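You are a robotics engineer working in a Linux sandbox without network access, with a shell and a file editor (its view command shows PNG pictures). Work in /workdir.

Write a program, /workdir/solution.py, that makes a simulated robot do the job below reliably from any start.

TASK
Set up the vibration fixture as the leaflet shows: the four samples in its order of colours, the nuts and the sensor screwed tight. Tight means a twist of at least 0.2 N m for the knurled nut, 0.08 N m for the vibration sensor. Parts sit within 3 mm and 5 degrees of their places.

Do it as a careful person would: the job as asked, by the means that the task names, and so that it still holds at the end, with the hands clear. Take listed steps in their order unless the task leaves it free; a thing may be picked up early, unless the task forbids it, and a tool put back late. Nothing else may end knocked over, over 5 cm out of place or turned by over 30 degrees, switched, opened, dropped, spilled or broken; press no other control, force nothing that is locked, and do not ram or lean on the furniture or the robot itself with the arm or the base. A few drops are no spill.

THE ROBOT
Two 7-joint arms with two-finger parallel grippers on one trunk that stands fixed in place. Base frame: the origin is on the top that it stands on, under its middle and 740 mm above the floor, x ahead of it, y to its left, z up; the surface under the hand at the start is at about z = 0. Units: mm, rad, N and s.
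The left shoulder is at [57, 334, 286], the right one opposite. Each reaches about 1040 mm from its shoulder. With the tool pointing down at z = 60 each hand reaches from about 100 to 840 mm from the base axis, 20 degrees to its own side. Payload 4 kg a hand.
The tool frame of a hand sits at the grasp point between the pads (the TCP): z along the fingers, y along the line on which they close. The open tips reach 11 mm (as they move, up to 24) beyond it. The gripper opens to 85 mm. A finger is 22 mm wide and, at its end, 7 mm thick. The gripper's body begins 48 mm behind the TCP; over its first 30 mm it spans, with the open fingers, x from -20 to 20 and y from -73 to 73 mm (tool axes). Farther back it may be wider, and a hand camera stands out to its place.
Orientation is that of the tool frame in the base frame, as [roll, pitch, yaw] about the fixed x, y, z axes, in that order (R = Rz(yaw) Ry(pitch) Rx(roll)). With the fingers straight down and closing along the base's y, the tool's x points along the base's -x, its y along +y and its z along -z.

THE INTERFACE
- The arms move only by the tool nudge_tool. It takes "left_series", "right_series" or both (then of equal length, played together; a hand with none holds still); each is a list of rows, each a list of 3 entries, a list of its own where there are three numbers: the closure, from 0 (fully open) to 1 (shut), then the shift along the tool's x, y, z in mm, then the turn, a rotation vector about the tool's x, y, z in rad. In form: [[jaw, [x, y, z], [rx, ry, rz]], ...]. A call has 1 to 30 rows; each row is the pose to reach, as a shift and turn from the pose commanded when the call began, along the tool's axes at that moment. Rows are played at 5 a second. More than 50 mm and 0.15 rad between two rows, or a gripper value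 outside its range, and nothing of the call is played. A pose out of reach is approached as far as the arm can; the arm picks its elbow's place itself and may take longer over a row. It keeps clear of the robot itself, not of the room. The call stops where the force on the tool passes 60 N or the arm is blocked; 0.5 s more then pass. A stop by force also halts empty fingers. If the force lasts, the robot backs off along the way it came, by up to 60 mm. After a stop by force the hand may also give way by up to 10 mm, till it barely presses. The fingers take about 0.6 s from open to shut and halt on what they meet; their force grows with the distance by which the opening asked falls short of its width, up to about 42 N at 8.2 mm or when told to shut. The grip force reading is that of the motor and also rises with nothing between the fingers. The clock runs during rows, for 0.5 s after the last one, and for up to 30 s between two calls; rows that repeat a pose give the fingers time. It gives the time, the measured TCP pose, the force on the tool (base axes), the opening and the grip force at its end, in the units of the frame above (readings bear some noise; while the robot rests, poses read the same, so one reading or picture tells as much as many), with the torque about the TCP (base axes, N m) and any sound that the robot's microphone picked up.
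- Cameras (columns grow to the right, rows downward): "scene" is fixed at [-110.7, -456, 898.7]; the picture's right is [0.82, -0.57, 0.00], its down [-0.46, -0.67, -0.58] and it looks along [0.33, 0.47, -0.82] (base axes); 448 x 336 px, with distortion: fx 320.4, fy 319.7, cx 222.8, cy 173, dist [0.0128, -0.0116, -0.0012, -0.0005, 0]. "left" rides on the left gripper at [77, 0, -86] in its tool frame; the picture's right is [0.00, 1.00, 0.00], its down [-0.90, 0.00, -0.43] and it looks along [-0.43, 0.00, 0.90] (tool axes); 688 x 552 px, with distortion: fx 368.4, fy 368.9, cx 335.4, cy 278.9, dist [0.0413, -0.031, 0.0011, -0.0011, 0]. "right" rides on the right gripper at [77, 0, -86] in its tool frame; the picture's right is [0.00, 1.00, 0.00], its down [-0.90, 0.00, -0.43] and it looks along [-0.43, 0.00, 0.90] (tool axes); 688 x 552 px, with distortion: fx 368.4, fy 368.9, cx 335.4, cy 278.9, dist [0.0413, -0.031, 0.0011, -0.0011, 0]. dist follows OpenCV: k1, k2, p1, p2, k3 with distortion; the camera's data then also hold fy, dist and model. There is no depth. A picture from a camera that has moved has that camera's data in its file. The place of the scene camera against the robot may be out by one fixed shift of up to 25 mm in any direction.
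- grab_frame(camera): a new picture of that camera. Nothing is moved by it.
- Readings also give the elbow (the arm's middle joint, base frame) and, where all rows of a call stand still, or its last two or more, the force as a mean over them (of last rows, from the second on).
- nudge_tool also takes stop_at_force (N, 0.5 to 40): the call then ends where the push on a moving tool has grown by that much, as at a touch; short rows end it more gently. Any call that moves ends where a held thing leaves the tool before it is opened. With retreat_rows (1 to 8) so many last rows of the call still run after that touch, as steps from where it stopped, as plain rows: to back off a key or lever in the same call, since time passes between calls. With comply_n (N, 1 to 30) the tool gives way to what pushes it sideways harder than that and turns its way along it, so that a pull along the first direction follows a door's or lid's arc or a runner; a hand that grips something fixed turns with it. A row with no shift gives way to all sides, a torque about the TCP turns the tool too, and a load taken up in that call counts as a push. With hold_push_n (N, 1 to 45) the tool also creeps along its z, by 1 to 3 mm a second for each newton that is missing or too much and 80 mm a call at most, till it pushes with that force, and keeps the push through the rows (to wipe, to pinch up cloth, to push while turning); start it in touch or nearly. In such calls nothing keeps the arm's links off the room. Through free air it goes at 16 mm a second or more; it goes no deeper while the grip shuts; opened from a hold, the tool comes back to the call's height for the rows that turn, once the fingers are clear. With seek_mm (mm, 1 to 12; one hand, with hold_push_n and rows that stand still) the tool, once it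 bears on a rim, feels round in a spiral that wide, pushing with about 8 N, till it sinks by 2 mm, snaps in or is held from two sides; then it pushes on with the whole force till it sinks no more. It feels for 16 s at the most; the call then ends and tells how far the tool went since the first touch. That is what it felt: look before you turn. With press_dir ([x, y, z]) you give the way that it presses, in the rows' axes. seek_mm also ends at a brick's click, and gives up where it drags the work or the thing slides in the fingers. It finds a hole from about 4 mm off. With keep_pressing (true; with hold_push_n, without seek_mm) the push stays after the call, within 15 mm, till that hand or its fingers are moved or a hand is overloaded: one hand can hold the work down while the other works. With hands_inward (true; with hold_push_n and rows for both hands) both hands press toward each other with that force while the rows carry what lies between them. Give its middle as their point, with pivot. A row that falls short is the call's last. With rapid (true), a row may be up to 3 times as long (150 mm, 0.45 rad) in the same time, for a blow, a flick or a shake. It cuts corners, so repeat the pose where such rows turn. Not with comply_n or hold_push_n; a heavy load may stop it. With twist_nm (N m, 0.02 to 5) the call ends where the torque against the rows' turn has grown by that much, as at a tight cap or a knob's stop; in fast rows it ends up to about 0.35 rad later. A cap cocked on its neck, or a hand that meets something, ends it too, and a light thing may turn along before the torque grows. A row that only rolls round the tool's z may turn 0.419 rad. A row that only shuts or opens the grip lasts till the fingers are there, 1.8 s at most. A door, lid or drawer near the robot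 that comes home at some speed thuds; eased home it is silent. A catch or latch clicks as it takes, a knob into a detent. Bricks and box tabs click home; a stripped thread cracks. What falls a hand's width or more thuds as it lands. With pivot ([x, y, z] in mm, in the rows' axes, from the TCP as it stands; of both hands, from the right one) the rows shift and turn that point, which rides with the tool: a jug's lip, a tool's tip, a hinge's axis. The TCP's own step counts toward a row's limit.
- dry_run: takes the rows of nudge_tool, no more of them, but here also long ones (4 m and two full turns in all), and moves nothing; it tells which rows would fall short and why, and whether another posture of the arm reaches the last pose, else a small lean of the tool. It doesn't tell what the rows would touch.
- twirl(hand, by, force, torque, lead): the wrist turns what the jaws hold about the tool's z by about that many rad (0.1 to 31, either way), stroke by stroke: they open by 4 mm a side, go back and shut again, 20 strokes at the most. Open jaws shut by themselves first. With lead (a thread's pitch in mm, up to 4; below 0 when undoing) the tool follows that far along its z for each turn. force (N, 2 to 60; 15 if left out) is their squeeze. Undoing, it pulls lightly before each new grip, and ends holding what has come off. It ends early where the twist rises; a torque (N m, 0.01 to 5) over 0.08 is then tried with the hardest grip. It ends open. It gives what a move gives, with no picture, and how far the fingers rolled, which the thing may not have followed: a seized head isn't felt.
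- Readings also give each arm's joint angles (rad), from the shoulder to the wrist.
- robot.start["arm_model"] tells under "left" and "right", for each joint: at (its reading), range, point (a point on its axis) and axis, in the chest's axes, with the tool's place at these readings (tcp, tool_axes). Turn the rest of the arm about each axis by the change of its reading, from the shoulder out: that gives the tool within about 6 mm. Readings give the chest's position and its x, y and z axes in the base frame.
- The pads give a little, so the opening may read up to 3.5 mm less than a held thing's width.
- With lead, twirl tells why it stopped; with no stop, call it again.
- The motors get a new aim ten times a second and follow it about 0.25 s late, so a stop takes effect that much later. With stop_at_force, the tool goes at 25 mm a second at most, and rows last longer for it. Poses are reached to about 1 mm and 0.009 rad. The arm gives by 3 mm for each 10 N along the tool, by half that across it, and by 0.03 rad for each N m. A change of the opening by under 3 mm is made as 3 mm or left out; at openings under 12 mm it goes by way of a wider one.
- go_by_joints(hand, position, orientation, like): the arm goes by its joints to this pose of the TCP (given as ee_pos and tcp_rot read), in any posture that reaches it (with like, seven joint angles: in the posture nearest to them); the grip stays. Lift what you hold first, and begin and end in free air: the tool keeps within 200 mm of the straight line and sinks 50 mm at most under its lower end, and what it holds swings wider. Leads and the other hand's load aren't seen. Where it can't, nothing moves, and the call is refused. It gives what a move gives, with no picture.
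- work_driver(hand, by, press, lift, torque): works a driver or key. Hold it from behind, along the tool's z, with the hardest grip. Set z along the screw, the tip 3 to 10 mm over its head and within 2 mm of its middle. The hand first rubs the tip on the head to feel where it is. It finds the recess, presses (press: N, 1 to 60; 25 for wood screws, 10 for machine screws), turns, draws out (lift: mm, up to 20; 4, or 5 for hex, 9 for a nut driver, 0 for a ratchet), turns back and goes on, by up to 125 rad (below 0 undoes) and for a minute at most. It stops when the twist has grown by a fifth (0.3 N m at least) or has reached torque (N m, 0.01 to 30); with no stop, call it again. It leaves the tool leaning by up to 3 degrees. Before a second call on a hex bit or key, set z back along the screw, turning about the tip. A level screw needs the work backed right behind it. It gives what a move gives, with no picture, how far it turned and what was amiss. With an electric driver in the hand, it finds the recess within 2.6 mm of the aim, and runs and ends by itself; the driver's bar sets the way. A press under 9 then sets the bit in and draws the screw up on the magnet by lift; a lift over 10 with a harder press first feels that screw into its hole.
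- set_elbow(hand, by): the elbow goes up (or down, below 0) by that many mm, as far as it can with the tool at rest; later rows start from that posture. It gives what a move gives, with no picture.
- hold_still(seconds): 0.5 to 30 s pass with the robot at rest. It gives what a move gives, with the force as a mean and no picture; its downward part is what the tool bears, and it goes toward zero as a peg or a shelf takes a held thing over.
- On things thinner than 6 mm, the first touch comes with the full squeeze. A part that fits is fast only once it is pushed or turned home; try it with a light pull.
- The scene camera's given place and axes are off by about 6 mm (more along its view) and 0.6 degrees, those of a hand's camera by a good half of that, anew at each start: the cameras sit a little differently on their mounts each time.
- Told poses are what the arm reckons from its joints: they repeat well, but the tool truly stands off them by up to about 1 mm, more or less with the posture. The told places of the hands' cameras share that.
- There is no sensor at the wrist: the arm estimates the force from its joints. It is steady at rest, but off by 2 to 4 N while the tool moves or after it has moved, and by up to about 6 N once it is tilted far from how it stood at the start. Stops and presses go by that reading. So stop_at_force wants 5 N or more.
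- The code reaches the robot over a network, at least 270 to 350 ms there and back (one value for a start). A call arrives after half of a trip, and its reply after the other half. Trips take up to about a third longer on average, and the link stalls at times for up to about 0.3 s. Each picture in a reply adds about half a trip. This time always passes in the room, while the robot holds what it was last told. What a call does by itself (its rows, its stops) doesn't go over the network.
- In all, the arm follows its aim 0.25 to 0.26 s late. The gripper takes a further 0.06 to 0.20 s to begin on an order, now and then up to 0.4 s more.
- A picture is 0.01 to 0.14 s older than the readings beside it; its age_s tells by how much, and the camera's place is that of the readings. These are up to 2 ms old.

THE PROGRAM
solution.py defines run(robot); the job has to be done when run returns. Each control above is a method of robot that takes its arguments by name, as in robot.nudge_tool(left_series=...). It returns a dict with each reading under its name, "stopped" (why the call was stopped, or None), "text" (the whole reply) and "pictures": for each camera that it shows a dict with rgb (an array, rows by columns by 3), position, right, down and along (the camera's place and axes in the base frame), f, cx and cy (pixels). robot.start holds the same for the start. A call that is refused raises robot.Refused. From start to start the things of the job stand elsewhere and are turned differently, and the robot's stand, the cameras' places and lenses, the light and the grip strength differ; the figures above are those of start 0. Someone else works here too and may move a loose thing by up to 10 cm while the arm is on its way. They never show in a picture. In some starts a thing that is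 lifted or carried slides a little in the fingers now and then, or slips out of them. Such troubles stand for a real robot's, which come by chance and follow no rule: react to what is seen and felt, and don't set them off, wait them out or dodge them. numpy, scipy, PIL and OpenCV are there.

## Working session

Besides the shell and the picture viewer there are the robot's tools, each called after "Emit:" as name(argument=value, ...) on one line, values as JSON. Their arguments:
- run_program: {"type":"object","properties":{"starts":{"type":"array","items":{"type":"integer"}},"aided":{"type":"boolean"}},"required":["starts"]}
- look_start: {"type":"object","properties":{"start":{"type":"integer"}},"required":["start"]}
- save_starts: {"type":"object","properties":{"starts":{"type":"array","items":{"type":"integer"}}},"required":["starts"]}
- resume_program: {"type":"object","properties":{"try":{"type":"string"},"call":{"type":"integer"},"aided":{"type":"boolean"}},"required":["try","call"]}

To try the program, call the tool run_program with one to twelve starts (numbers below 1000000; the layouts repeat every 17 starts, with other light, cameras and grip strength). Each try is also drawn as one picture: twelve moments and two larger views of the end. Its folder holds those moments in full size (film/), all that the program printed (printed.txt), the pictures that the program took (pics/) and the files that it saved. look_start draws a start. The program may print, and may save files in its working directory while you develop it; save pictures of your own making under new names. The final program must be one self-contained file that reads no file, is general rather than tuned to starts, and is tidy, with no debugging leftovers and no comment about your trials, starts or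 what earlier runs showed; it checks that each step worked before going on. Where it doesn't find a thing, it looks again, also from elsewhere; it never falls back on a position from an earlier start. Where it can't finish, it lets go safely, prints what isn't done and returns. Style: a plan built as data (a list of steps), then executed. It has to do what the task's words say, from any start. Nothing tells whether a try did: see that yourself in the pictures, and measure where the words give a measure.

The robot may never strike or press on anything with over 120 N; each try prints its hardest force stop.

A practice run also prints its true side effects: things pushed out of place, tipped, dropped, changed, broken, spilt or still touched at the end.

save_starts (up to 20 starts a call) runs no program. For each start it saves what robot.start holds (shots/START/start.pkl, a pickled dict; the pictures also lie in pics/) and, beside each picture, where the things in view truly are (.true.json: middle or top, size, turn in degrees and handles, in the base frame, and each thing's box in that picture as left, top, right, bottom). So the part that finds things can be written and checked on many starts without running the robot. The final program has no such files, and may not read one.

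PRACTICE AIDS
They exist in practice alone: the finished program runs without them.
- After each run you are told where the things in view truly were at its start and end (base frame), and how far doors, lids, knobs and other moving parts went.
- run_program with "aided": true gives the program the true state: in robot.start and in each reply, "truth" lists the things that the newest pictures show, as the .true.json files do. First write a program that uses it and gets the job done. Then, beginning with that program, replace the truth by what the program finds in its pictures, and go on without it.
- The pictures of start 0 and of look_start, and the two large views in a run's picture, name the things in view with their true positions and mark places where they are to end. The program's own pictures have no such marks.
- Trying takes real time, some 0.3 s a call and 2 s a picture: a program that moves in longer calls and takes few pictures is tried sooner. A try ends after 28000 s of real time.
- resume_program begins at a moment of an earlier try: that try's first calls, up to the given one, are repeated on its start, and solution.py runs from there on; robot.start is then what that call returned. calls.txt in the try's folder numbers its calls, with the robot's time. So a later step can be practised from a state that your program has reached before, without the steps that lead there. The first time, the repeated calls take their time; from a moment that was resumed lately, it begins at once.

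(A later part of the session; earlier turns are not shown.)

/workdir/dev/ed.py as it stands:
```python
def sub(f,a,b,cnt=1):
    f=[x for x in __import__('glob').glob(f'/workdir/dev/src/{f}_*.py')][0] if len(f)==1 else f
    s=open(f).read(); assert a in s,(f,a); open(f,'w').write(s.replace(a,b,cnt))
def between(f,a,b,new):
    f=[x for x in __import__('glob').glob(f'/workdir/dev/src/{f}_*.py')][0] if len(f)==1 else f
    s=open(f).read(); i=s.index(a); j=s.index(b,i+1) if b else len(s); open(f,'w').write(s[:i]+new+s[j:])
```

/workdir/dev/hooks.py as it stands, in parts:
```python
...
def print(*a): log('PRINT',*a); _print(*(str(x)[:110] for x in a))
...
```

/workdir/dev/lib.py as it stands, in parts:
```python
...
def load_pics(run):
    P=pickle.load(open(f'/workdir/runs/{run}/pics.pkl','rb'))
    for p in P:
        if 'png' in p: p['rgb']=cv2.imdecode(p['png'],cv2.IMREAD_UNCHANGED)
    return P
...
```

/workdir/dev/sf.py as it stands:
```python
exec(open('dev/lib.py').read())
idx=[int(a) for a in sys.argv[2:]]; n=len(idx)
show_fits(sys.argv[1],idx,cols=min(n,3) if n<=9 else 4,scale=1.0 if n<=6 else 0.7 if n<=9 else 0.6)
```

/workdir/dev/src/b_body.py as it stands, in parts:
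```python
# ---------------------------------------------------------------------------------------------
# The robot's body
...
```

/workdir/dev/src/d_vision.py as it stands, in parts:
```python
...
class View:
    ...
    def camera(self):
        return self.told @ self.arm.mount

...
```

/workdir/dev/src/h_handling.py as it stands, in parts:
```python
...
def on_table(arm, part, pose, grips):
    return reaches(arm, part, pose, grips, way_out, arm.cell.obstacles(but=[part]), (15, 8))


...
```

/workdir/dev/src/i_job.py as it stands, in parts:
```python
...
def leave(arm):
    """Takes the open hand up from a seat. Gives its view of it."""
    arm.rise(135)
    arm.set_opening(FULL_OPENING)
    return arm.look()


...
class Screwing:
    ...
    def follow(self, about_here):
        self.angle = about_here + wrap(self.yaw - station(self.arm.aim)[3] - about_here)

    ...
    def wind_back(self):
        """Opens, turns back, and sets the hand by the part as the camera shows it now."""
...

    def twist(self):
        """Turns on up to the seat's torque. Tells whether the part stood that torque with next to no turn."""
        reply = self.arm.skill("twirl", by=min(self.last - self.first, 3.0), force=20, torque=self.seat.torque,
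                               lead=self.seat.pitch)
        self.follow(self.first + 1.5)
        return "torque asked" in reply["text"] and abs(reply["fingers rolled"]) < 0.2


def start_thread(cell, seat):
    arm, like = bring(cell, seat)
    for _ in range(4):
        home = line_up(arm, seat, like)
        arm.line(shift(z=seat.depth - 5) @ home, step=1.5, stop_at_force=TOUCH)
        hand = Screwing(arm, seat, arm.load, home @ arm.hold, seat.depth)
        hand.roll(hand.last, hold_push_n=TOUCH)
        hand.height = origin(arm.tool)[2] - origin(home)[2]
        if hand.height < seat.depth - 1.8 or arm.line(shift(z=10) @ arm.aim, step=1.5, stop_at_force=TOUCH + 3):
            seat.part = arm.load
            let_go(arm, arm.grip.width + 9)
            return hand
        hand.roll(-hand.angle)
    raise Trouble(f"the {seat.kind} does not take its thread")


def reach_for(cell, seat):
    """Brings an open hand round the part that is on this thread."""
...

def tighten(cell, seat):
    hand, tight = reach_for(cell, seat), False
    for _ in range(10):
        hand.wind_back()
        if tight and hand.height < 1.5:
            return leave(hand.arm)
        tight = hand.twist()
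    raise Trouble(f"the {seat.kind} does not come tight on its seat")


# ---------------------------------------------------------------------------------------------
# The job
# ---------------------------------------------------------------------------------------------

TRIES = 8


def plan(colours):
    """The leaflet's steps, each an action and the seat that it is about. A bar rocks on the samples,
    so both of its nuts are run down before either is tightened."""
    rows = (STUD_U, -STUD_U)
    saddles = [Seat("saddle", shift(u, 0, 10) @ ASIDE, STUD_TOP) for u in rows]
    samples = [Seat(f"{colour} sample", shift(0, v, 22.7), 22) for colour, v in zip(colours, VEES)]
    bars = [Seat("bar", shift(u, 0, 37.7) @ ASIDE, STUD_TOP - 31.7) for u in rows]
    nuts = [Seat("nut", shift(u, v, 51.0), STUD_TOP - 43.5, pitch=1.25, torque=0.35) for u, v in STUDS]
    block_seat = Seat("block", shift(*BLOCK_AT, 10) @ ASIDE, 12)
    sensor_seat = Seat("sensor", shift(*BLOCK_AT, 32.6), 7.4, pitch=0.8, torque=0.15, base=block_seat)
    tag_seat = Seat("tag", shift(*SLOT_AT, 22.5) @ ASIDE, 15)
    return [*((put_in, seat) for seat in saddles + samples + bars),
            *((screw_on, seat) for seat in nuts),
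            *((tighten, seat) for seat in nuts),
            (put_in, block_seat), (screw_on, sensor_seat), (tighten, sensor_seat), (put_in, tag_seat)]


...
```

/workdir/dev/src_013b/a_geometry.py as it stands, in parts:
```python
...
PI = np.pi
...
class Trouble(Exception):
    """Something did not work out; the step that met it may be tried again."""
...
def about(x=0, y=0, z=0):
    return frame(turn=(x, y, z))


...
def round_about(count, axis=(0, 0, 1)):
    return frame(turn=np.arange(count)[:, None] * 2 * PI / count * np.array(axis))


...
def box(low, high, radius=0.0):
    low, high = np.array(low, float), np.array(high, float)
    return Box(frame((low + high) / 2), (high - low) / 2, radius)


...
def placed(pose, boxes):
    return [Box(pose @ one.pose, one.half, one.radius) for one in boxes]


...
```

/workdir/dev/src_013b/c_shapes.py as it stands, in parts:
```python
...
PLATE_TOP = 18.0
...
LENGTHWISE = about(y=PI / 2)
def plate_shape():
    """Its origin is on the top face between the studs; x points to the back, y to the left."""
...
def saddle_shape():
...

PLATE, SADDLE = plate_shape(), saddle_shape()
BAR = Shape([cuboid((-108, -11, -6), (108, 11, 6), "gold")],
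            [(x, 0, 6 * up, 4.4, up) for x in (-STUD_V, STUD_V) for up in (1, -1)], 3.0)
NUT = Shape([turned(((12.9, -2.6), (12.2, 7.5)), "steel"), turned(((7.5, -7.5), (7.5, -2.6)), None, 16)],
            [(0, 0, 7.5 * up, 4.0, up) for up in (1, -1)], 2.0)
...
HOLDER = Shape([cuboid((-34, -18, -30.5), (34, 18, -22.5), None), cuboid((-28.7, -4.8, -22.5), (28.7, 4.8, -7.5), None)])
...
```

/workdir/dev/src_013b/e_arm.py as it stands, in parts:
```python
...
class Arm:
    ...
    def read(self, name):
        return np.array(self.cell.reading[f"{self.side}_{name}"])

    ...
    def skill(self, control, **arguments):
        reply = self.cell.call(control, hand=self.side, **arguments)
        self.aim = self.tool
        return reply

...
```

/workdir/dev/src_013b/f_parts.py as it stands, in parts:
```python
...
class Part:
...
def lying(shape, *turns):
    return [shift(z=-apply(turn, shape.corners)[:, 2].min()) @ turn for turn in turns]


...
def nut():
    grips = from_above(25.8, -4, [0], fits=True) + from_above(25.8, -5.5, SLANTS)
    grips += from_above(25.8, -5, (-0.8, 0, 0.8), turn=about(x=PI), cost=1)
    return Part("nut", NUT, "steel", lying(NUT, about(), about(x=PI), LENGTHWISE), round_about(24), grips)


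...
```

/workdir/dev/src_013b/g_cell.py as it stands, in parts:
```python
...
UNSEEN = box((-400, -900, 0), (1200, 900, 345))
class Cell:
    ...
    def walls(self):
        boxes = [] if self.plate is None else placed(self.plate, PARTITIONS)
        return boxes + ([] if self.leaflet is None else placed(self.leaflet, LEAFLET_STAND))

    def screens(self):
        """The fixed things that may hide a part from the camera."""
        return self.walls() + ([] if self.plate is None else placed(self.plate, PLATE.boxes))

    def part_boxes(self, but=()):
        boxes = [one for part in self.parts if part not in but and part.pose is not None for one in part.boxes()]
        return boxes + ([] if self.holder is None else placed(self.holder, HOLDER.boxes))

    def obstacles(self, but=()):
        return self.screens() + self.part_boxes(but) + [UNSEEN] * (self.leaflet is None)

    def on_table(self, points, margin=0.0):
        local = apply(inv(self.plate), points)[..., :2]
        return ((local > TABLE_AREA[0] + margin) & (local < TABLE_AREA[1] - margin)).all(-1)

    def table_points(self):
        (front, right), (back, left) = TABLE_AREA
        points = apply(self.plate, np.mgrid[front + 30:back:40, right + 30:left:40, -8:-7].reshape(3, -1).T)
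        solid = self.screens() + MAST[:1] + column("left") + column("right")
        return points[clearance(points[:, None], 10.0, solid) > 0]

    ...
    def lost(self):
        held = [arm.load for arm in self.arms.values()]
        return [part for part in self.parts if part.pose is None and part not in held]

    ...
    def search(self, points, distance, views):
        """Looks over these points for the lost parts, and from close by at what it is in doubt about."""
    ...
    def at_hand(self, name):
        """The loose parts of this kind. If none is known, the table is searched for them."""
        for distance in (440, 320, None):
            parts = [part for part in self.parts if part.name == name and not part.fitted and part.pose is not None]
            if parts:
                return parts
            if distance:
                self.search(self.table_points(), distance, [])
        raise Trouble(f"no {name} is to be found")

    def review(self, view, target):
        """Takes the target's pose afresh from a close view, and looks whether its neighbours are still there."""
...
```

View /workdir/dev/m1.png

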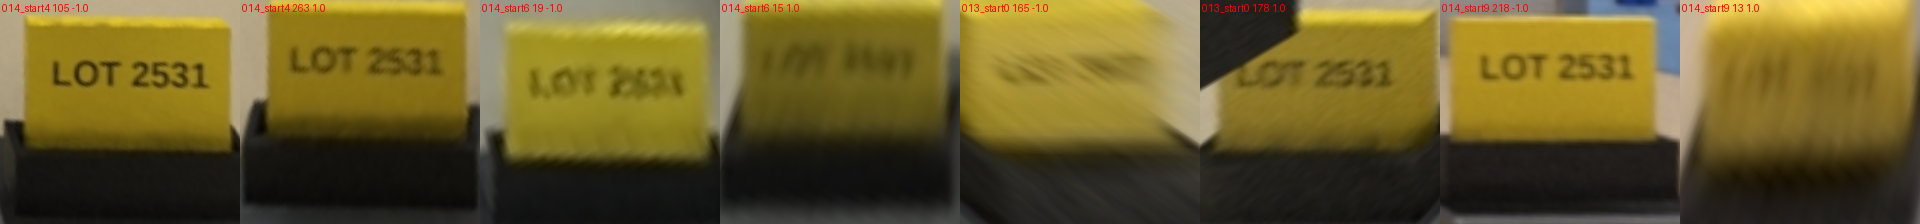

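View /workdir/dev/m2.png

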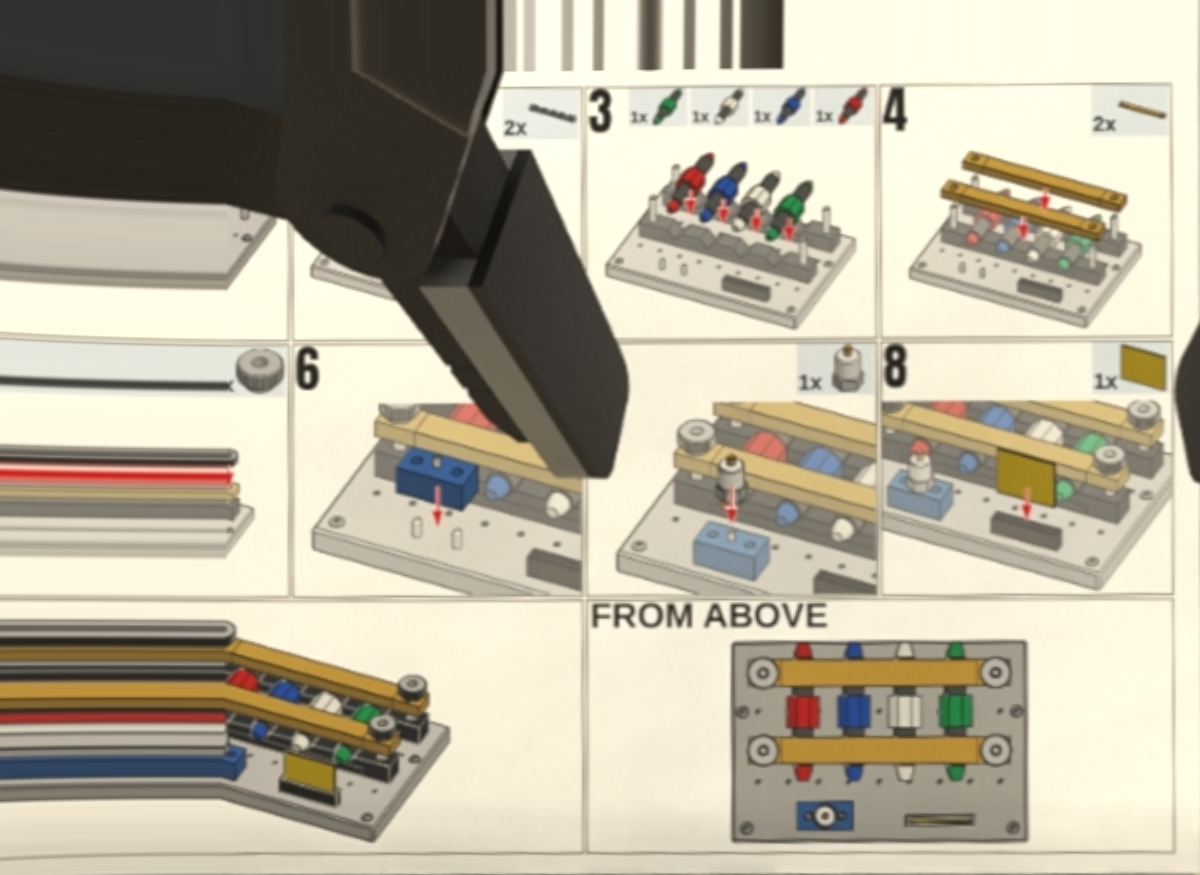

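```bash
cd /workdir; f(){ awk "/=== STEP $2/{f=1} /=== STEP $3/{f=0} f" runs/$1/log.txt | grep -E "twirl|HEIGHT|STEP|Mishap" | sed -E "s/q \[[^]]*\]//; s/\{'hand': '[a-z]*', //; s/'force': 20, //; s/, 'lead[^}]*\}//; s/^\[ *[0-9]*\]//; s/range.*//; s/t=[0-9]* \[[^]]*\] F \[[^]]*\]//" | cut -c1-260; }; f 014_start9 12 13 | head -30; f 014_start6 12 16 | head -50; f 014_start6 18 19;  f 014_start4 18 19
```

```text
 === STEP 12 nut call 604
   HEIGHT 0.57 -> 0.73 
   HEIGHT 0.73 -> 0.88 
 613 twirl  'by': 3.0, 'torque': 0.35  M [-0.03 -0.17  0.02] w 38.1  fingers rolled: 3.002 strokes: 2
   HEIGHT 0.88 -> 0.37 
 619 twirl  'by': 3.0, 'torque': 0.35  M [0.1  0.04 0.07] w 38.4  fingers rolled: 3.002 strokes: 2
   HEIGHT 0.37 -> 0.16 
 625 twirl  'by': 3.0, 'torque': 0.35  M [-0.14  0.08  0.06] w 39.3  fingers rolled: 0.297 strokes: 2 stopped: the twist at the wrist rose to the torque asked for
   HEIGHT 0.16 -> 0.21 
 630 twirl  'by': 3.0, 'torque': 0.35  M [-0.05 -0.1  -0.13] w 39.3  fingers rolled: 0.297 strokes: 2 stopped: the twist at the wrist rose to the torque asked for
   HEIGHT 0.21 -> 0.24 
 634 twirl  'by': 3.0, 'torque': 0.35  M [-0.02 -0.08  0.07] w 39.3  fingers rolled: 0.297 strokes: 2 stopped: the twist at the wrist rose to the torque asked for
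   HEIGHT 0.24 -> 0.18 
 640 twirl  'by': 3.0, 'torque': 0.35  M [0.1  0.19 0.06] w 39.3  fingers rolled: 0.297 strokes: 2 stopped: the twist at the wrist rose to the torque asked for
   HEIGHT 0.18 -> 0.14 
 645 twirl  'by': 3.0, 'torque': 0.35  M [0.15 0.01 0.1 ] w 39.3  fingers rolled: 0.297 strokes: 2 stopped: the twist at the wrist rose to the torque asked for
   HEIGHT 0.14 -> 0.21 
 650 twirl  'by': 3.0, 'torque': 0.35  M [-0.06 -0.02 -0.01] w 39.3  fingers rolled: 0.297 strokes: 2 stopped: the twist at the wrist rose to the torque asked for
   HEIGHT 0.21 -> 0.11 
 656 twirl  'by': 3.0, 'torque': 0.35  M [ 0.08 -0.03 -0.11] w 39.3  fingers rolled: 0.297 strokes: 2 stopped: the twist at the wrist rose to the torque asked for
   HEIGHT 0.11 -> 0.02 
 661 twirl  'by': 3.0, 'torque': 0.35  M [-0.4   0.09 -0.1 ] w 39.3  fingers rolled: 0.297 strokes: 2 stopped: the twist at the wrist rose to the torque asked for
 PRINT Mishap: the nut does not come tight on its seat
   HEIGHT 0.02 -> -0.00 
   HEIGHT -0.00 -> 0.02 
 675 twirl  'by': 3.0, 'torque': 0.35  M [-0.15  0.11 -0.12] w 39.3  fingers rolled: 0.349 strokes: 2 stopped: the twist at the wrist rose to the torque asked for
   HEIGHT 0.02 -> 0.01 
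 680 twirl  'by': 3.0, 'torque': 0.35  M [-0.07  0.18 -0.12] w 39.3  fingers rolled: 0.297 strokes: 2 stopped: the twist at the wrist rose to the torque asked for
   HEIGHT 0.01 -> 0.09 
 684 twirl  'by': 3.0, 'torque': 0.35  M [-0.09  0.24  0.07] w 39.3  fingers rolled: 0.297 strokes: 2 stopped: the twist at the wrist rose to the torque asked for
 === STEP 12 nut call 642
   HEIGHT 0.62 -> 0.08 
   HEIGHT 0.08 -> 0.49 
 652 twirl  'by': 3.0, 'torque': 0.35  M [ 0.07 -0.49  0.07] w 38.4  fingers rolled: 2.304 strokes: 3 stopped: it turns too hard, or the strokes slip, at about 0.33 N m
   HEIGHT 0.49 -> -0.06 
 656 twirl  'by': 3.0, 'torque': 0.35  M [0.31 0.01 0.02] w 38.4  fingers rolled: 0.035 strokes: 2 stopped: the twist at the wrist rose to the torque asked for
   HEIGHT -0.06 -> -0.07 
 === STEP 13 nut call 663
   HEIGHT 0.44 -> 0.09 
   HEIGHT 0.09 -> 0.37 
 674 twirl  'by': 3.0, 'torque': 0.35  M [-0.09 -0.24  0.  ] w 38.4  fingers rolled: 3.002 strokes: 2
   HEIGHT 0.37 -> -0.14 
 680 twirl  'by': 3.0, 'torque': 0.35  M [ 0.16 -0.39  0.01] w 39.2  fingers rolled: 0.559 strokes: 2 stopped: the twist at the wrist rose to the torque asked for
   HEIGHT -0.14 -> -0.25 
 685 twirl  'by': 3.0, 'torque': 0.35  M [ 0.17 -0.03 -0.03] w 38.4  fingers rolled: 0.192 strokes: 2 stopped: the twist at the wrist rose to the torque asked for
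   HEIGHT -0.25 -> -0.33 
 === STEP 14 nut call 693
   HEIGHT 0.61 -> 0.45 
   HEIGHT 0.45 -> 0.78 
 702 twirl  'by': 3.0, 'torque': 0.35  M [ 0.13 -0.26  0.05] w 38.4  fingers rolled: 3.002 strokes: 2
   HEIGHT 0.78 -> 0.23 
 707 twirl  'by': 3.0, 'torque': 0.35  M [ 0.32 -0.06 -0.02] w 38.4  fingers rolled: 0.646 strokes: 2 stopped: the twist at the wrist rose to the torque asked for
   HEIGHT 0.23 -> 0.07 
 712 twirl  'by': 3.0, 'torque': 0.35  M [ 0.28 -0.07 -0.01] w 38.4  fingers rolled: 0.035 strokes: 2 stopped: the twist at the wrist rose to the torque asked for
   HEIGHT 0.07 -> 0.10 
 === STEP 15 nut call 720
   HEIGHT 0.63 -> 0.72 
   HEIGHT 0.72 -> 0.48 
 729 twirl  'by': 3.0, 'torque': 0.35  M [ 0.   -0.03  0.01] w 38.8  fingers rolled: 3.002 strokes: 2
   HEIGHT 0.48 -> -0.03 
 735 twirl  'by': 3.0, 'torque': 0.35  M [ 0.17 -0.39  0.03] w 38.8  fingers rolled: 3.002 strokes: 2
   HEIGHT -0.03 -> -0.31 
 740 twirl  'by': 3.0, 'torque': 0.35  M [ 0.39 -0.13  0.12] w 38.4  fingers rolled: 0.035 strokes: 2 stopped: the twist at the wrist rose to the torque asked for
   HEIGHT -0.31 -> -0.34 
 === STEP 18 sensor call 856
   HEIGHT 0.57 -> 0.46 
   HEIGHT 0.46 -> 0.61 
 867 twirl  'by': 3.0, 'torque': 0.15  M [0.06 0.1  0.11] w 26.4  fingers rolled: 3.002 strokes: 2
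   HEIGHT 0.61 -> 0.18 
 873 twirl  'by': 3.0, 'torque': 0.15  M [-0.05 -0.19  0.03] w 26.4  fingers rolled: 3.002 strokes: 2
   HEIGHT 0.18 -> -0.06 
 879 twirl  'by': 3.0, 'torque': 0.15  M [ 0.01 -0.04  0.1 ] w 26.8  fingers rolled: 0.838 strokes: 2 stopped: the twist at the wrist rose to the torque asked for
   HEIGHT -0.06 -> -0.15 
 883 twirl  'by': 3.0, 'torque': 0.15  M [ 0.41  0.   -0.02] w 27.2  fingers rolled: 0.035 strokes: 2 stopped: the twist at the wrist rose to the torque asked for
   HEIGHT -0.15 -> -0.21 
 === STEP 18 sensor call 940
   HEIGHT 0.46 -> 0.27 
   HEIGHT 0.27 -> 0.30 
 950 twirl  'by': 3.0, 'torque': 0.15  M [-0.31  0.03 -0.2 ] w 25.9  fingers rolled: 3.002 strokes: 2
   HEIGHT 0.30 -> 0.01 
 954 twirl  'by': 3.0, 'torque': 0.15  M [-0.21 -0.04 -0.23] w 26.4  fingers rolled: 3.002 strokes: 2
   HEIGHT 0.01 -> -0.44 
 958 twirl  'by': 3.0, 'torque': 0.15  M [-0.15  0.16 -0.07] w 27.1  fingers rolled: 2.391 strokes: 3 stopped: the twist at the wrist rose to the torque asked for
   HEIGHT -0.44 -> -0.44 
 963 twirl  'by': 3.0, 'torque': 0.15  M [-0.34 -0.15  0.01] w 26.4  fingers rolled: 0.035 strokes: 2 stopped: the twist at the wrist rose to the torque asked for
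   HEIGHT -0.44 -> -0.43 
```

```bash
cd /workdir; cat > dev/t.py <<'E'
exec(open('dev/ed.py').read())
# plate rim, holder
sub('c','PLATE, SADDLE = plate_shape(), saddle_shape()\n','PLATE, SADDLE = plate_shape(), saddle_shape()\nPLATE_RIM = box((-108, -122, -PLATE_TOP), (58, 122, -1))\n')
between('g','    def screens(self):','    def on_table(self','''    def screens(self):
        """The fixed things that may hide a part from the camera."""
        boxes = [] if self.plate is None else placed(self.plate, [*PLATE.boxes, PLATE_RIM])
        return self.walls() + boxes + ([] if self.holder is None else placed(self.holder, HOLDER.boxes))

    def part_boxes(self, but=()):
        return [one for part in self.parts if part not in but and part.pose is not None for one in part.boxes()]

    def obstacles(self, but=()):
        return self.screens() + self.part_boxes(but) + [UNSEEN] * (self.leaflet is None)

''')
sub('g','''                self.search(self.table_points(), distance, [])
        raise''','''                self.search(self.table_points(), distance, [])
        for part in self.lost():
            part.handled, part.seen_as = True, part.shape
        raise''')
sub('f','''    return Part("nut", NUT, "steel", lying(NUT, about(), about(x=PI), LENGTHWISE), round_about(24), grips)''',
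'''    rests = lying(NUT, about(), about(y=0.74), LENGTHWISE, about(x=PI))
    return Part("nut", NUT, "steel", rests, round_about(24), grips)''')
# tighten
between('i','    def twist(self):','def start_thread','''    def twist(self, torque):
        """Turns on by one stroke. Tells whether the twist rose to this torque."""
        reply = self.arm.skill("twirl", by=min(self.last - self.first, 3.0), force=20, torque=torque,
                               lead=self.seat.pitch)
        self.follow(self.first + 1.5)
        return "torque asked" in reply["text"]


''')
between('i','def tighten','# ------','''def tighten(cell, seat):
    """The arm feels a twist only roughly, so the part has to stand well over its torque twice in a row.
    If the fingers keep slipping on the seated part before that, a smaller margin will do."""
    hand, stood, idle = reach_for(cell, seat), 0, 0
    hand.wind_back()
    for _ in range(12):
        before = hand.height
        stood = stood + 1 if hand.twist(1.25 * seat.torque + 0.08 if idle < 2 else seat.torque + 0.06) else 0
        hand.wind_back()
        idle = idle + 1 if before - hand.height < 0.25 * seat.pitch else 0
        if stood >= 2 and idle and hand.height < 1:
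            return leave(hand.arm)
    raise Trouble(f"the {seat.kind} does not come tight on its seat")


''')
sub('i','torque=0.35','torque=0.2'); sub('i','torque=0.15','torque=0.08')
E
python3 dev/t.py; sed -n 950,980p runs/014_start12/log.txt | cut -c1-220;  sed -n 540,575p runs/014_start12/log.txt | cut -c1-220
```

```text
[ 2040] 595 set_e  {'hand': 'left', 'by': 41.103440513902} t=1344 [ 12.1 730.7 323.6] F [-2.8  1.  -0.9] M [-0.1  -0.45  0.24] w 84.8 q [-1.236, 0.546, 0.496, 1.225, 0.066, 1.791, -1.478] 
[ 2041] 596 PIC 138 left
[ 2045] 598 nudge l22  t=1351 [456.1 395.4 344.8] F [-1.6  0.3 -1.8] M [-0.09 -0.36 -0.05] w 84.8 q [-0.463, 0.386, -0.246, 1.306, -0.103, 1.667, -0.754] 
[ 2048] 599 nudge l22  t=1357 [114.9   6.6 346.6] F [-0.7  0.7 -0.8] M [-0.05 -0.23 -0.28] w 84.8 q [0.209, 0.087, -1.211, 1.703, 0.031, 1.358, -0.068] 
[ 2050] 600 nudge l8  t=1359 [ -49.9 -119.7  346.6] F [-0.4 -0.8  0.8] M [ 0.12 -0.11 -0.16] w 84.8 q [1.206, 0.581, -1.129, 1.253, 0.517, 1.613, -0.147] 
[ 2052] 601 set_e  {'hand': 'left', 'by': 37.2963898119915} t=1362 [ -49.7 -119.5  346.9] F [-1.5 -0.6 -1.2] M [ 0.09 -0.34 -0.17] w 84.8 q [1.459, 0.419, -0.562, 1.264, 0.216, 1.52, 0.099] 
[ 2053] 602 PIC 139 left
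[ 2058] 604 nudge l22  t=1369 [ 214.6 -263.2  294.2] F [-1.7  1.  -1.4] M [-0.26 -0.23  0.1 ] w 84.8 q [1.011, 0.578, -0.176, 1.227, -0.349, 1.115, -0.993] 
[ 2059] 605 nudge l1  t=1370 [ 226.3 -270.3  292.2] F [-1.5  1.1 -0.3] M [-0.25 -0.11  0.14] w 84.8 q  
[ 2060] 606 PIC 140 left
[ 2065] 608 nudge l22  t=1377 [470.1 438.3 408.1] F [ 0.1 -0.8 -0.8] M [ 0.15 -0.08 -0.02] w 84.8 q [-0.321, 0.38, 0.031, 1.075, -0.122, 1.836, 1.031] 
[ 2067] 609 nudge l9  t=1380 [291.2 718.4 408.7] F [-1.5  0.7 -0.9] M [-0.06 -0.09 -0.05] w 84.8 q [-0.951, 0.337, 0.136, 1.122, -0.045, 1.688, 2.217] 
[ 2071] 611 nudge r22  t=1386 [416.3 102.6 409.8] F [-2.3  0.4  0.2] M [-0.17 -0.49 -0.07] w 85.2 q [1.115, 0.634, 0.248, 0.675, 0.126, 1.808, -1.332] 
[ 2073] 612 nudge r3  t=1388 [407.8 144.7 347.1] F [-2.   0.9  0.3] M [-0.27 -0.31  0.05] w 85.2 q  
[ 2074] 613 PIC 141 right
[ 2078] 615 nudge r17  t=1394 [ 579.7 -161.7  320. ] F [-1.1  0.8 -0.8] M [-0.29 -0.07 -0.18] w 85.2 q [0.527, 0.445, 0.546, 1.337, -0.494, 1.278, -2.032] 
[ 2079] 616 PIC 142 right
[ 2083] 618 nudge r22  t=1401 [301.8  19.7 348. ] F [-1.7  0.8 -0.9] M [-0.23 -0.22 -0.08] w 85.2 q [0.958, 0.188, 0.005, 1.522, -0.012, 1.318, -0.784] 
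[ 2086] 619 nudge r14  t=1405 [ 50.8  82.4 348.9] F [-1.8  0.4 -1.2] M [-0.1  -0.23  0.04] w 85.2 q [1.33, 0.258, -0.346, 1.438, 0.086, 1.456, -0.103] 
[ 2087] 620 PIC 143 right
[ 2097] 622 nudge r11  t=1415 [470.1 114.  109. ] F [-2.2  1.7  0.6] M [-0.36 -0.38 -0.32] w 85.2 q [0.717, 0.724, -0.12, 1.522, 0.023, 0.632, 0.236] 
[ 2098] 623 PIC 144 right
[ 2107] 625 nudge r2  t=1422 [475.2  47.9 109. ] F [-1.3 -0.9 -0.3] M [ 0.01 -0.04 -0.27] w 85.2 q  
[ 2108] 626 PIC 145 right
[ 2119] 628 nudge r3  t=1430 [469.6 165.6 109. ] F [-1.8  0.5  0.8] M [-0.3  -0.16 -0.17] w 85.2 q  
[ 2120] 629 PIC 146 right
[ 2131] 631 nudge r2  t=1440 [467.8 221.5 108.8] F [-1.1  1.2 -0.1] M [-0.34 -0.29 -0.15] w 85.2 q  
[ 2132] 632 PIC 147 right
[ 2138]   SEARCH [('nut', [498.0, 128.0, 13.0])]
[ 2138] PRINT Mishap: no hand can get at the nut
[ 2138] > recover 
[ 1453]     fit NUT [ 0.02 -0.12 -0.07] [0.   0.   0.01] 0.96
[ 1454] 324 nudge l2  t=724 [ 215.4 -213.4   27.8] F [-1.6 -2.3  1.8] M [ 0.19 -0.33 -0.12] w 25.2 q  
[ 1457] 325 nudge l6  t=727 [ 216.1 -212.3   92.7] F [-0.7 -0.4 -1.5] M [-0.08 -0.37 -0.07] w 25.2 q  
[ 1458] 326 PIC 84 left
[ 1458]     fit NUT [-0.4   0.26 -0.02] [-0.02  0.9   0.  ] 0.65
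[ 1458]     fit NUT [ 0.03  0.32 -0.61] [-0.01  0.82  0.  ] 0.55
[ 1458]   HOLD [ 0.8   0.26 -0.17] [ 0.02  0.9  -0.  ] true-est knurled nut [-0.56 -0.64 -0.33] tilt 1
[ 1461] 328 nudge l15  t=730 [266.1 -53.1 120.5] F [-0.5  0.8  0.7] M [-0.1 -0.2 -0.2] w 0.0 q [1.044, 0.522, -0.037, 1.829, 0.014, 0.782, -1.963]  heard: thud stopped in row 7 (left hand): the held thing left the tool; 
[ 1461] PRINT Mishap: the left arm stopped in row 7 (left hand): the held thing left the tool; the commanded pose is now the measured one
[ 1461] > recover 
[ 1463] 329 nudge l2  t=732 [266.2 -53.1 120.5] F [-0.4  0.4  0.1] M [-0.01 -0.17 -0.23] w 0.0 q  
[ 1464] 330 nudge l4 {'stop_at_force': 15} t=734 [266.5 -53.4 140.9] F [-2.8 -2.8 -0.8] M [ 0.57 -0.41 -0.14] w 0.0 q  
[ 1465] 331 nudge l4  t=735 [266.1 -52.7 185.2] F [-0.6 -0.9  0.1] M [ 0.23 -0.22 -0.02] w 0.0 q  
[ 1467] 332 nudge l2  t=738 [266.1 -52.5 184.9] F [-0.9 -0.9  0.1] M [ 0.24 -0.27 -0.04] w 84.8 q  
[ 1468] 334 nudge l6  t=740 [ 208.2 -146.1  235.5] F [ 0.4 -1.8  0.3] M [ 0.11  0.21 -0.08] w 84.8 q  
[ 1469] 335 PIC 85 left
[ 1470]     fit NUT [ 1.43 -2.73  0.  ] [0. 0. 0.] 0.41
[ 1470]     fit NUT [ 0.98 -2.58  0.  ] [-0.    0.   -4.66] 0.41
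[ 1470]     fit NUT [ 4.81 -2.68  0.  ] [0.   0.   2.61] 0.37
[ 1470]     fit NUT [-2.12  0.99  0.  ] [0.   0.   1.05] 0.41
[ 1470]     fit NUT [6.52 1.79 0.  ] [0.   0.   5.19] 0.08
[ 1472] 337 nudge l6  t=744 [ 215.3 -219.5  109.7] F [ 0.  -0.1  0.1] M [ 0.03  0.   -0.04] w 84.8 q  
[ 1473] 338 PIC 86 left
[ 1473]   SEARCH [('nut', None)]
[ 1474]   move cost 1.0 stop False 0s
[ 1474] > take left nut [ 167. -214.    8.] grip 0
[ 1476] 340 nudge l5  t=748 [ 166.5 -213.4   93.3] F [ 0.  -1.8  1.4] M [ 0.43  0.02 -0.08] w 84.8 q  
[ 1477] 341 PIC 87 left
[ 1477]     fit NUT [-0.53 -0.53  0.  ] [0. 0. 0.] 0.76
[ 1477]     sure nut 0.87 moved 0.7
[ 1477]     fit NUT [-0.66 -0.06  0.  ] [0. 0. 0.] 0.76
[ 1477]     sure nut 0.87 moved 0.7
[ 1478] 342 nudge l2  t=751 [ 166.7 -213.5   93.3] F [ 0.1 -2.   1.4] M [ 0.43  0.05 -0.09] w 41.1 q  
[ 1481] 343 nudge l15 {'stop_at_force': 10.0} t=755 [ 165.8 -214.4   26.7] F [-1.2 -1.4  2.2] M [ 0.25 -0.23 -0.05] w 41.1 q [1.26, 0.902, -0.209, 1.435, 0.223, 0.827, -1.803] 
[ 1482] 344 PIC 88 left
[ 1482]     fit NUT [-0.32 -0.19 -0.07] [0.   0.   0.02] 0.91
```

```bash
cd /workdir; cat > dev/t2.py <<'E'
exec(open('dev/lib.py').read())
run='014_start12'; P=load_pics(run)
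for i in (79,80,81,82,83,84,85,86,130,136,140,142,144):
    print(i,P[i]['tag'],[(t['centre'],t['tilt'],t['yaw']) for t in P[i]['truth'] if 'nut' in t['name']])
E
python3 dev/t2.py; grep -h -B3 "held thing left" runs/01[0-4]*/log.txt | grep -E "left the tool" | grep -v -E "PRINT|TROUBLE" | sed -E 's/F \[.*w /w /; s/q \[[^]]*\]//' | cut -c1-150; python3 dev/sf.py 014_start12 85 86 140 144
```

```text
79 8 nut [([164.0, -207.0, 8.0], 0, -37.0), ([137.0, 20.0, 8.0], 0, 25.0), ([216.0, -213.0, 8.0], 0, -104.0), ([341.0, -290.0, 8.0], 0, 14.0)]
80 8 nut [([164.0, -207.0, 8.0], 0, -37.0), ([137.0, 20.0, 8.0], 0, 25.0), ([216.0, -213.0, 8.0], 0, -104.0), ([341.0, -290.0, 8.0], 0, 14.0)]
81 8 nut [([165.0, -214.0, 8.0], 0, -45.0), ([137.0, 20.0, 8.0], 0, 25.0), ([216.0, -213.0, 8.0], 0, -104.0), ([341.0, -290.0, 8.0], 0, 14.0)]
82 8 nut [([165.0, -214.0, 8.0], 0, -45.0), ([137.0, 20.0, 8.0], 0, 25.0), ([216.0, -213.0, 8.0], 0, -104.0), ([341.0, -290.0, 8.0], 0, 14.0)]
83 8 nut [([165.0, -214.0, 8.0], 0, -45.0), ([137.0, 20.0, 8.0], 0, 25.0), ([216.0, -213.0, 8.0], 0, -104.0), ([341.0, -290.0, 8.0], 0, 14.0)]
84 8 nut [([165.0, -214.0, 8.0], 0, -45.0), ([137.0, 20.0, 8.0], 0, 25.0), ([217.0, -213.0, 73.0], 1, -104.0), ([341.0, -290.0, 8.0], 0, 14.0)]
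85 8 nut [([165.0, -214.0, 8.0], 0, -45.0), ([137.0, 20.0, 8.0], 0, 25.0), ([265.0, -222.0, 11.0], 47, -22.0), ([341.0, -290.0, 8.0], 0, 14.0)]
86 8 nut [([165.0, -214.0, 8.0], 0, -45.0), ([137.0, 20.0, 8.0], 0, 25.0), ([265.0, -222.0, 11.0], 47, -22.0), ([341.0, -290.0, 8.0], 0, 14.0)]
130 10 nut [([332.0, 146.0, 69.0], 0, 163.0), ([268.0, 146.0, 69.0], 0, 162.0), ([265.0, -222.0, 11.0], 47, -22.0), ([332.0, -46.0, 69.0], 0, 105.0)]
136 11 nut [([332.0, 146.0, 69.0], 0, 163.0), ([268.0, 146.0, 69.0], 0, 162.0), ([265.0, -222.0, 11.0], 47, -22.0), ([332.0, -46.0, 69.0], 0, 105.0)]
140 11 nut [([332.0, 146.0, 69.0], 0, 163.0), ([268.0, 146.0, 69.0], 0, 162.0), ([265.0, -222.0, 11.0], 47, -22.0), ([332.0, -46.0, 69.0], 0, 105.0)]
142 11 nut [([332.0, 146.0, 69.0], 0, 163.0), ([268.0, 146.0, 69.0], 0, 162.0), ([265.0, -222.0, 11.0], 47, -22.0), ([332.0, -46.0, 69.0], 0, 105.0)]
144 11 nut [([332.0, 146.0, 69.0], 0, 163.0), ([268.0, 146.0, 69.0], 0, 162.0), ([265.0, -222.0, 11.0], 47, -22.0), ([332.0, -46.0, 69.0], 0, 105.0)]
[  587] 321 nudge l6  t=623 [332.1 147.2 131.5] w the measured one
<run_path>.Trouble: the left arm stopped in row 4 (left hand): the held thing left the tool; the commanded pose is now the measured one
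[  565] 299 nudge l6  t=581 [332.1 146.9 131.8] w the measured one
<run_path>.Trouble: the left arm stopped in row 4 (left hand): the held thing left the tool; the commanded pose is now the measured one
[  533] 279 nudge l6  t=552 [347.1 349.9  83.7] w the measured one
[  603] 335 nudge l6  t=638 [333.9 144.1 129. ] w the measured one
<run_path>.Trouble: the left arm stopped in row 3 (left hand): the held thing left the tool; the commanded pose is now the measured one
[  574] 311 nudge l6  t=584 [331.3 146.8 128.5] w the measured one
<run_path>.Trouble: the left arm stopped in row 3 (left hand): the held thing left the tool; the commanded pose is now the measured one
[  587] 305 nudge l6  t=602 [331.5 145.3 139.4] w the measured one
<run_path>.Trouble: the left arm stopped in row 5 (left hand): the held thing left the tool; the commanded pose is now the measured one
[  665] 342 nudge l6  t=659 [332.2 144.6 128.4] w the measured one
<run_path>.Trouble: the left arm stopped in row 4 (left hand): the held thing left the tool; the commanded pose is now the measured one
[  557] 296 nudge l6  t=576 [ 123.6 -105.2   72.9] w the measured one
[  648] 345 nudge l6  t=670 [333.6 145.1 130.5] w the measured one
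<run_path>.Trouble: the left arm stopped in row 4 (left hand): the held thing left the tool; the commanded pose is now the measured one
[  612] 316 nudge l6  t=613 [407.6 152.1 124.7] w the measured one
<run_path>.Trouble: the left arm stopped in row 4 (left hand): the held thing left the tool; the commanded pose is now the measured one
[  301] 147 nudge r6  t=312 [ 252.5 -170.4   74.9] w the measured one
[  673] 390 nudge l6  t=705 [331.6 145.7 139.8] w the measured one
<run_path>.Trouble: the left arm stopped in row 5 (left hand): the held thing left the tool; the commanded pose is now the measured one
[  306] 154 nudge r6  t=340 [ 501.4 -164.1   81.8] w the measured one
[  352] 191 nudge r6  t=398 [378.8 -79.7  87.3] w the measured one
[  250] 131 nudge l6  t=286 [312.  282.   81.3] w the measured one
[ 1167] 156 nudge r6  t=407 [ 540.  -157.1   96. ] w the measured one
[ 1436] 310 nudge l6  t=702 [ 164.1 -208.2   77.2] w the measured one
[ 1461] 328 nudge l15  t=730 [266.1 -53.1 120.5] w the measured one
[ 3225] 978 nudge l6  t=2375 [ 360.5 -269.8  113.7] w the measured one
```

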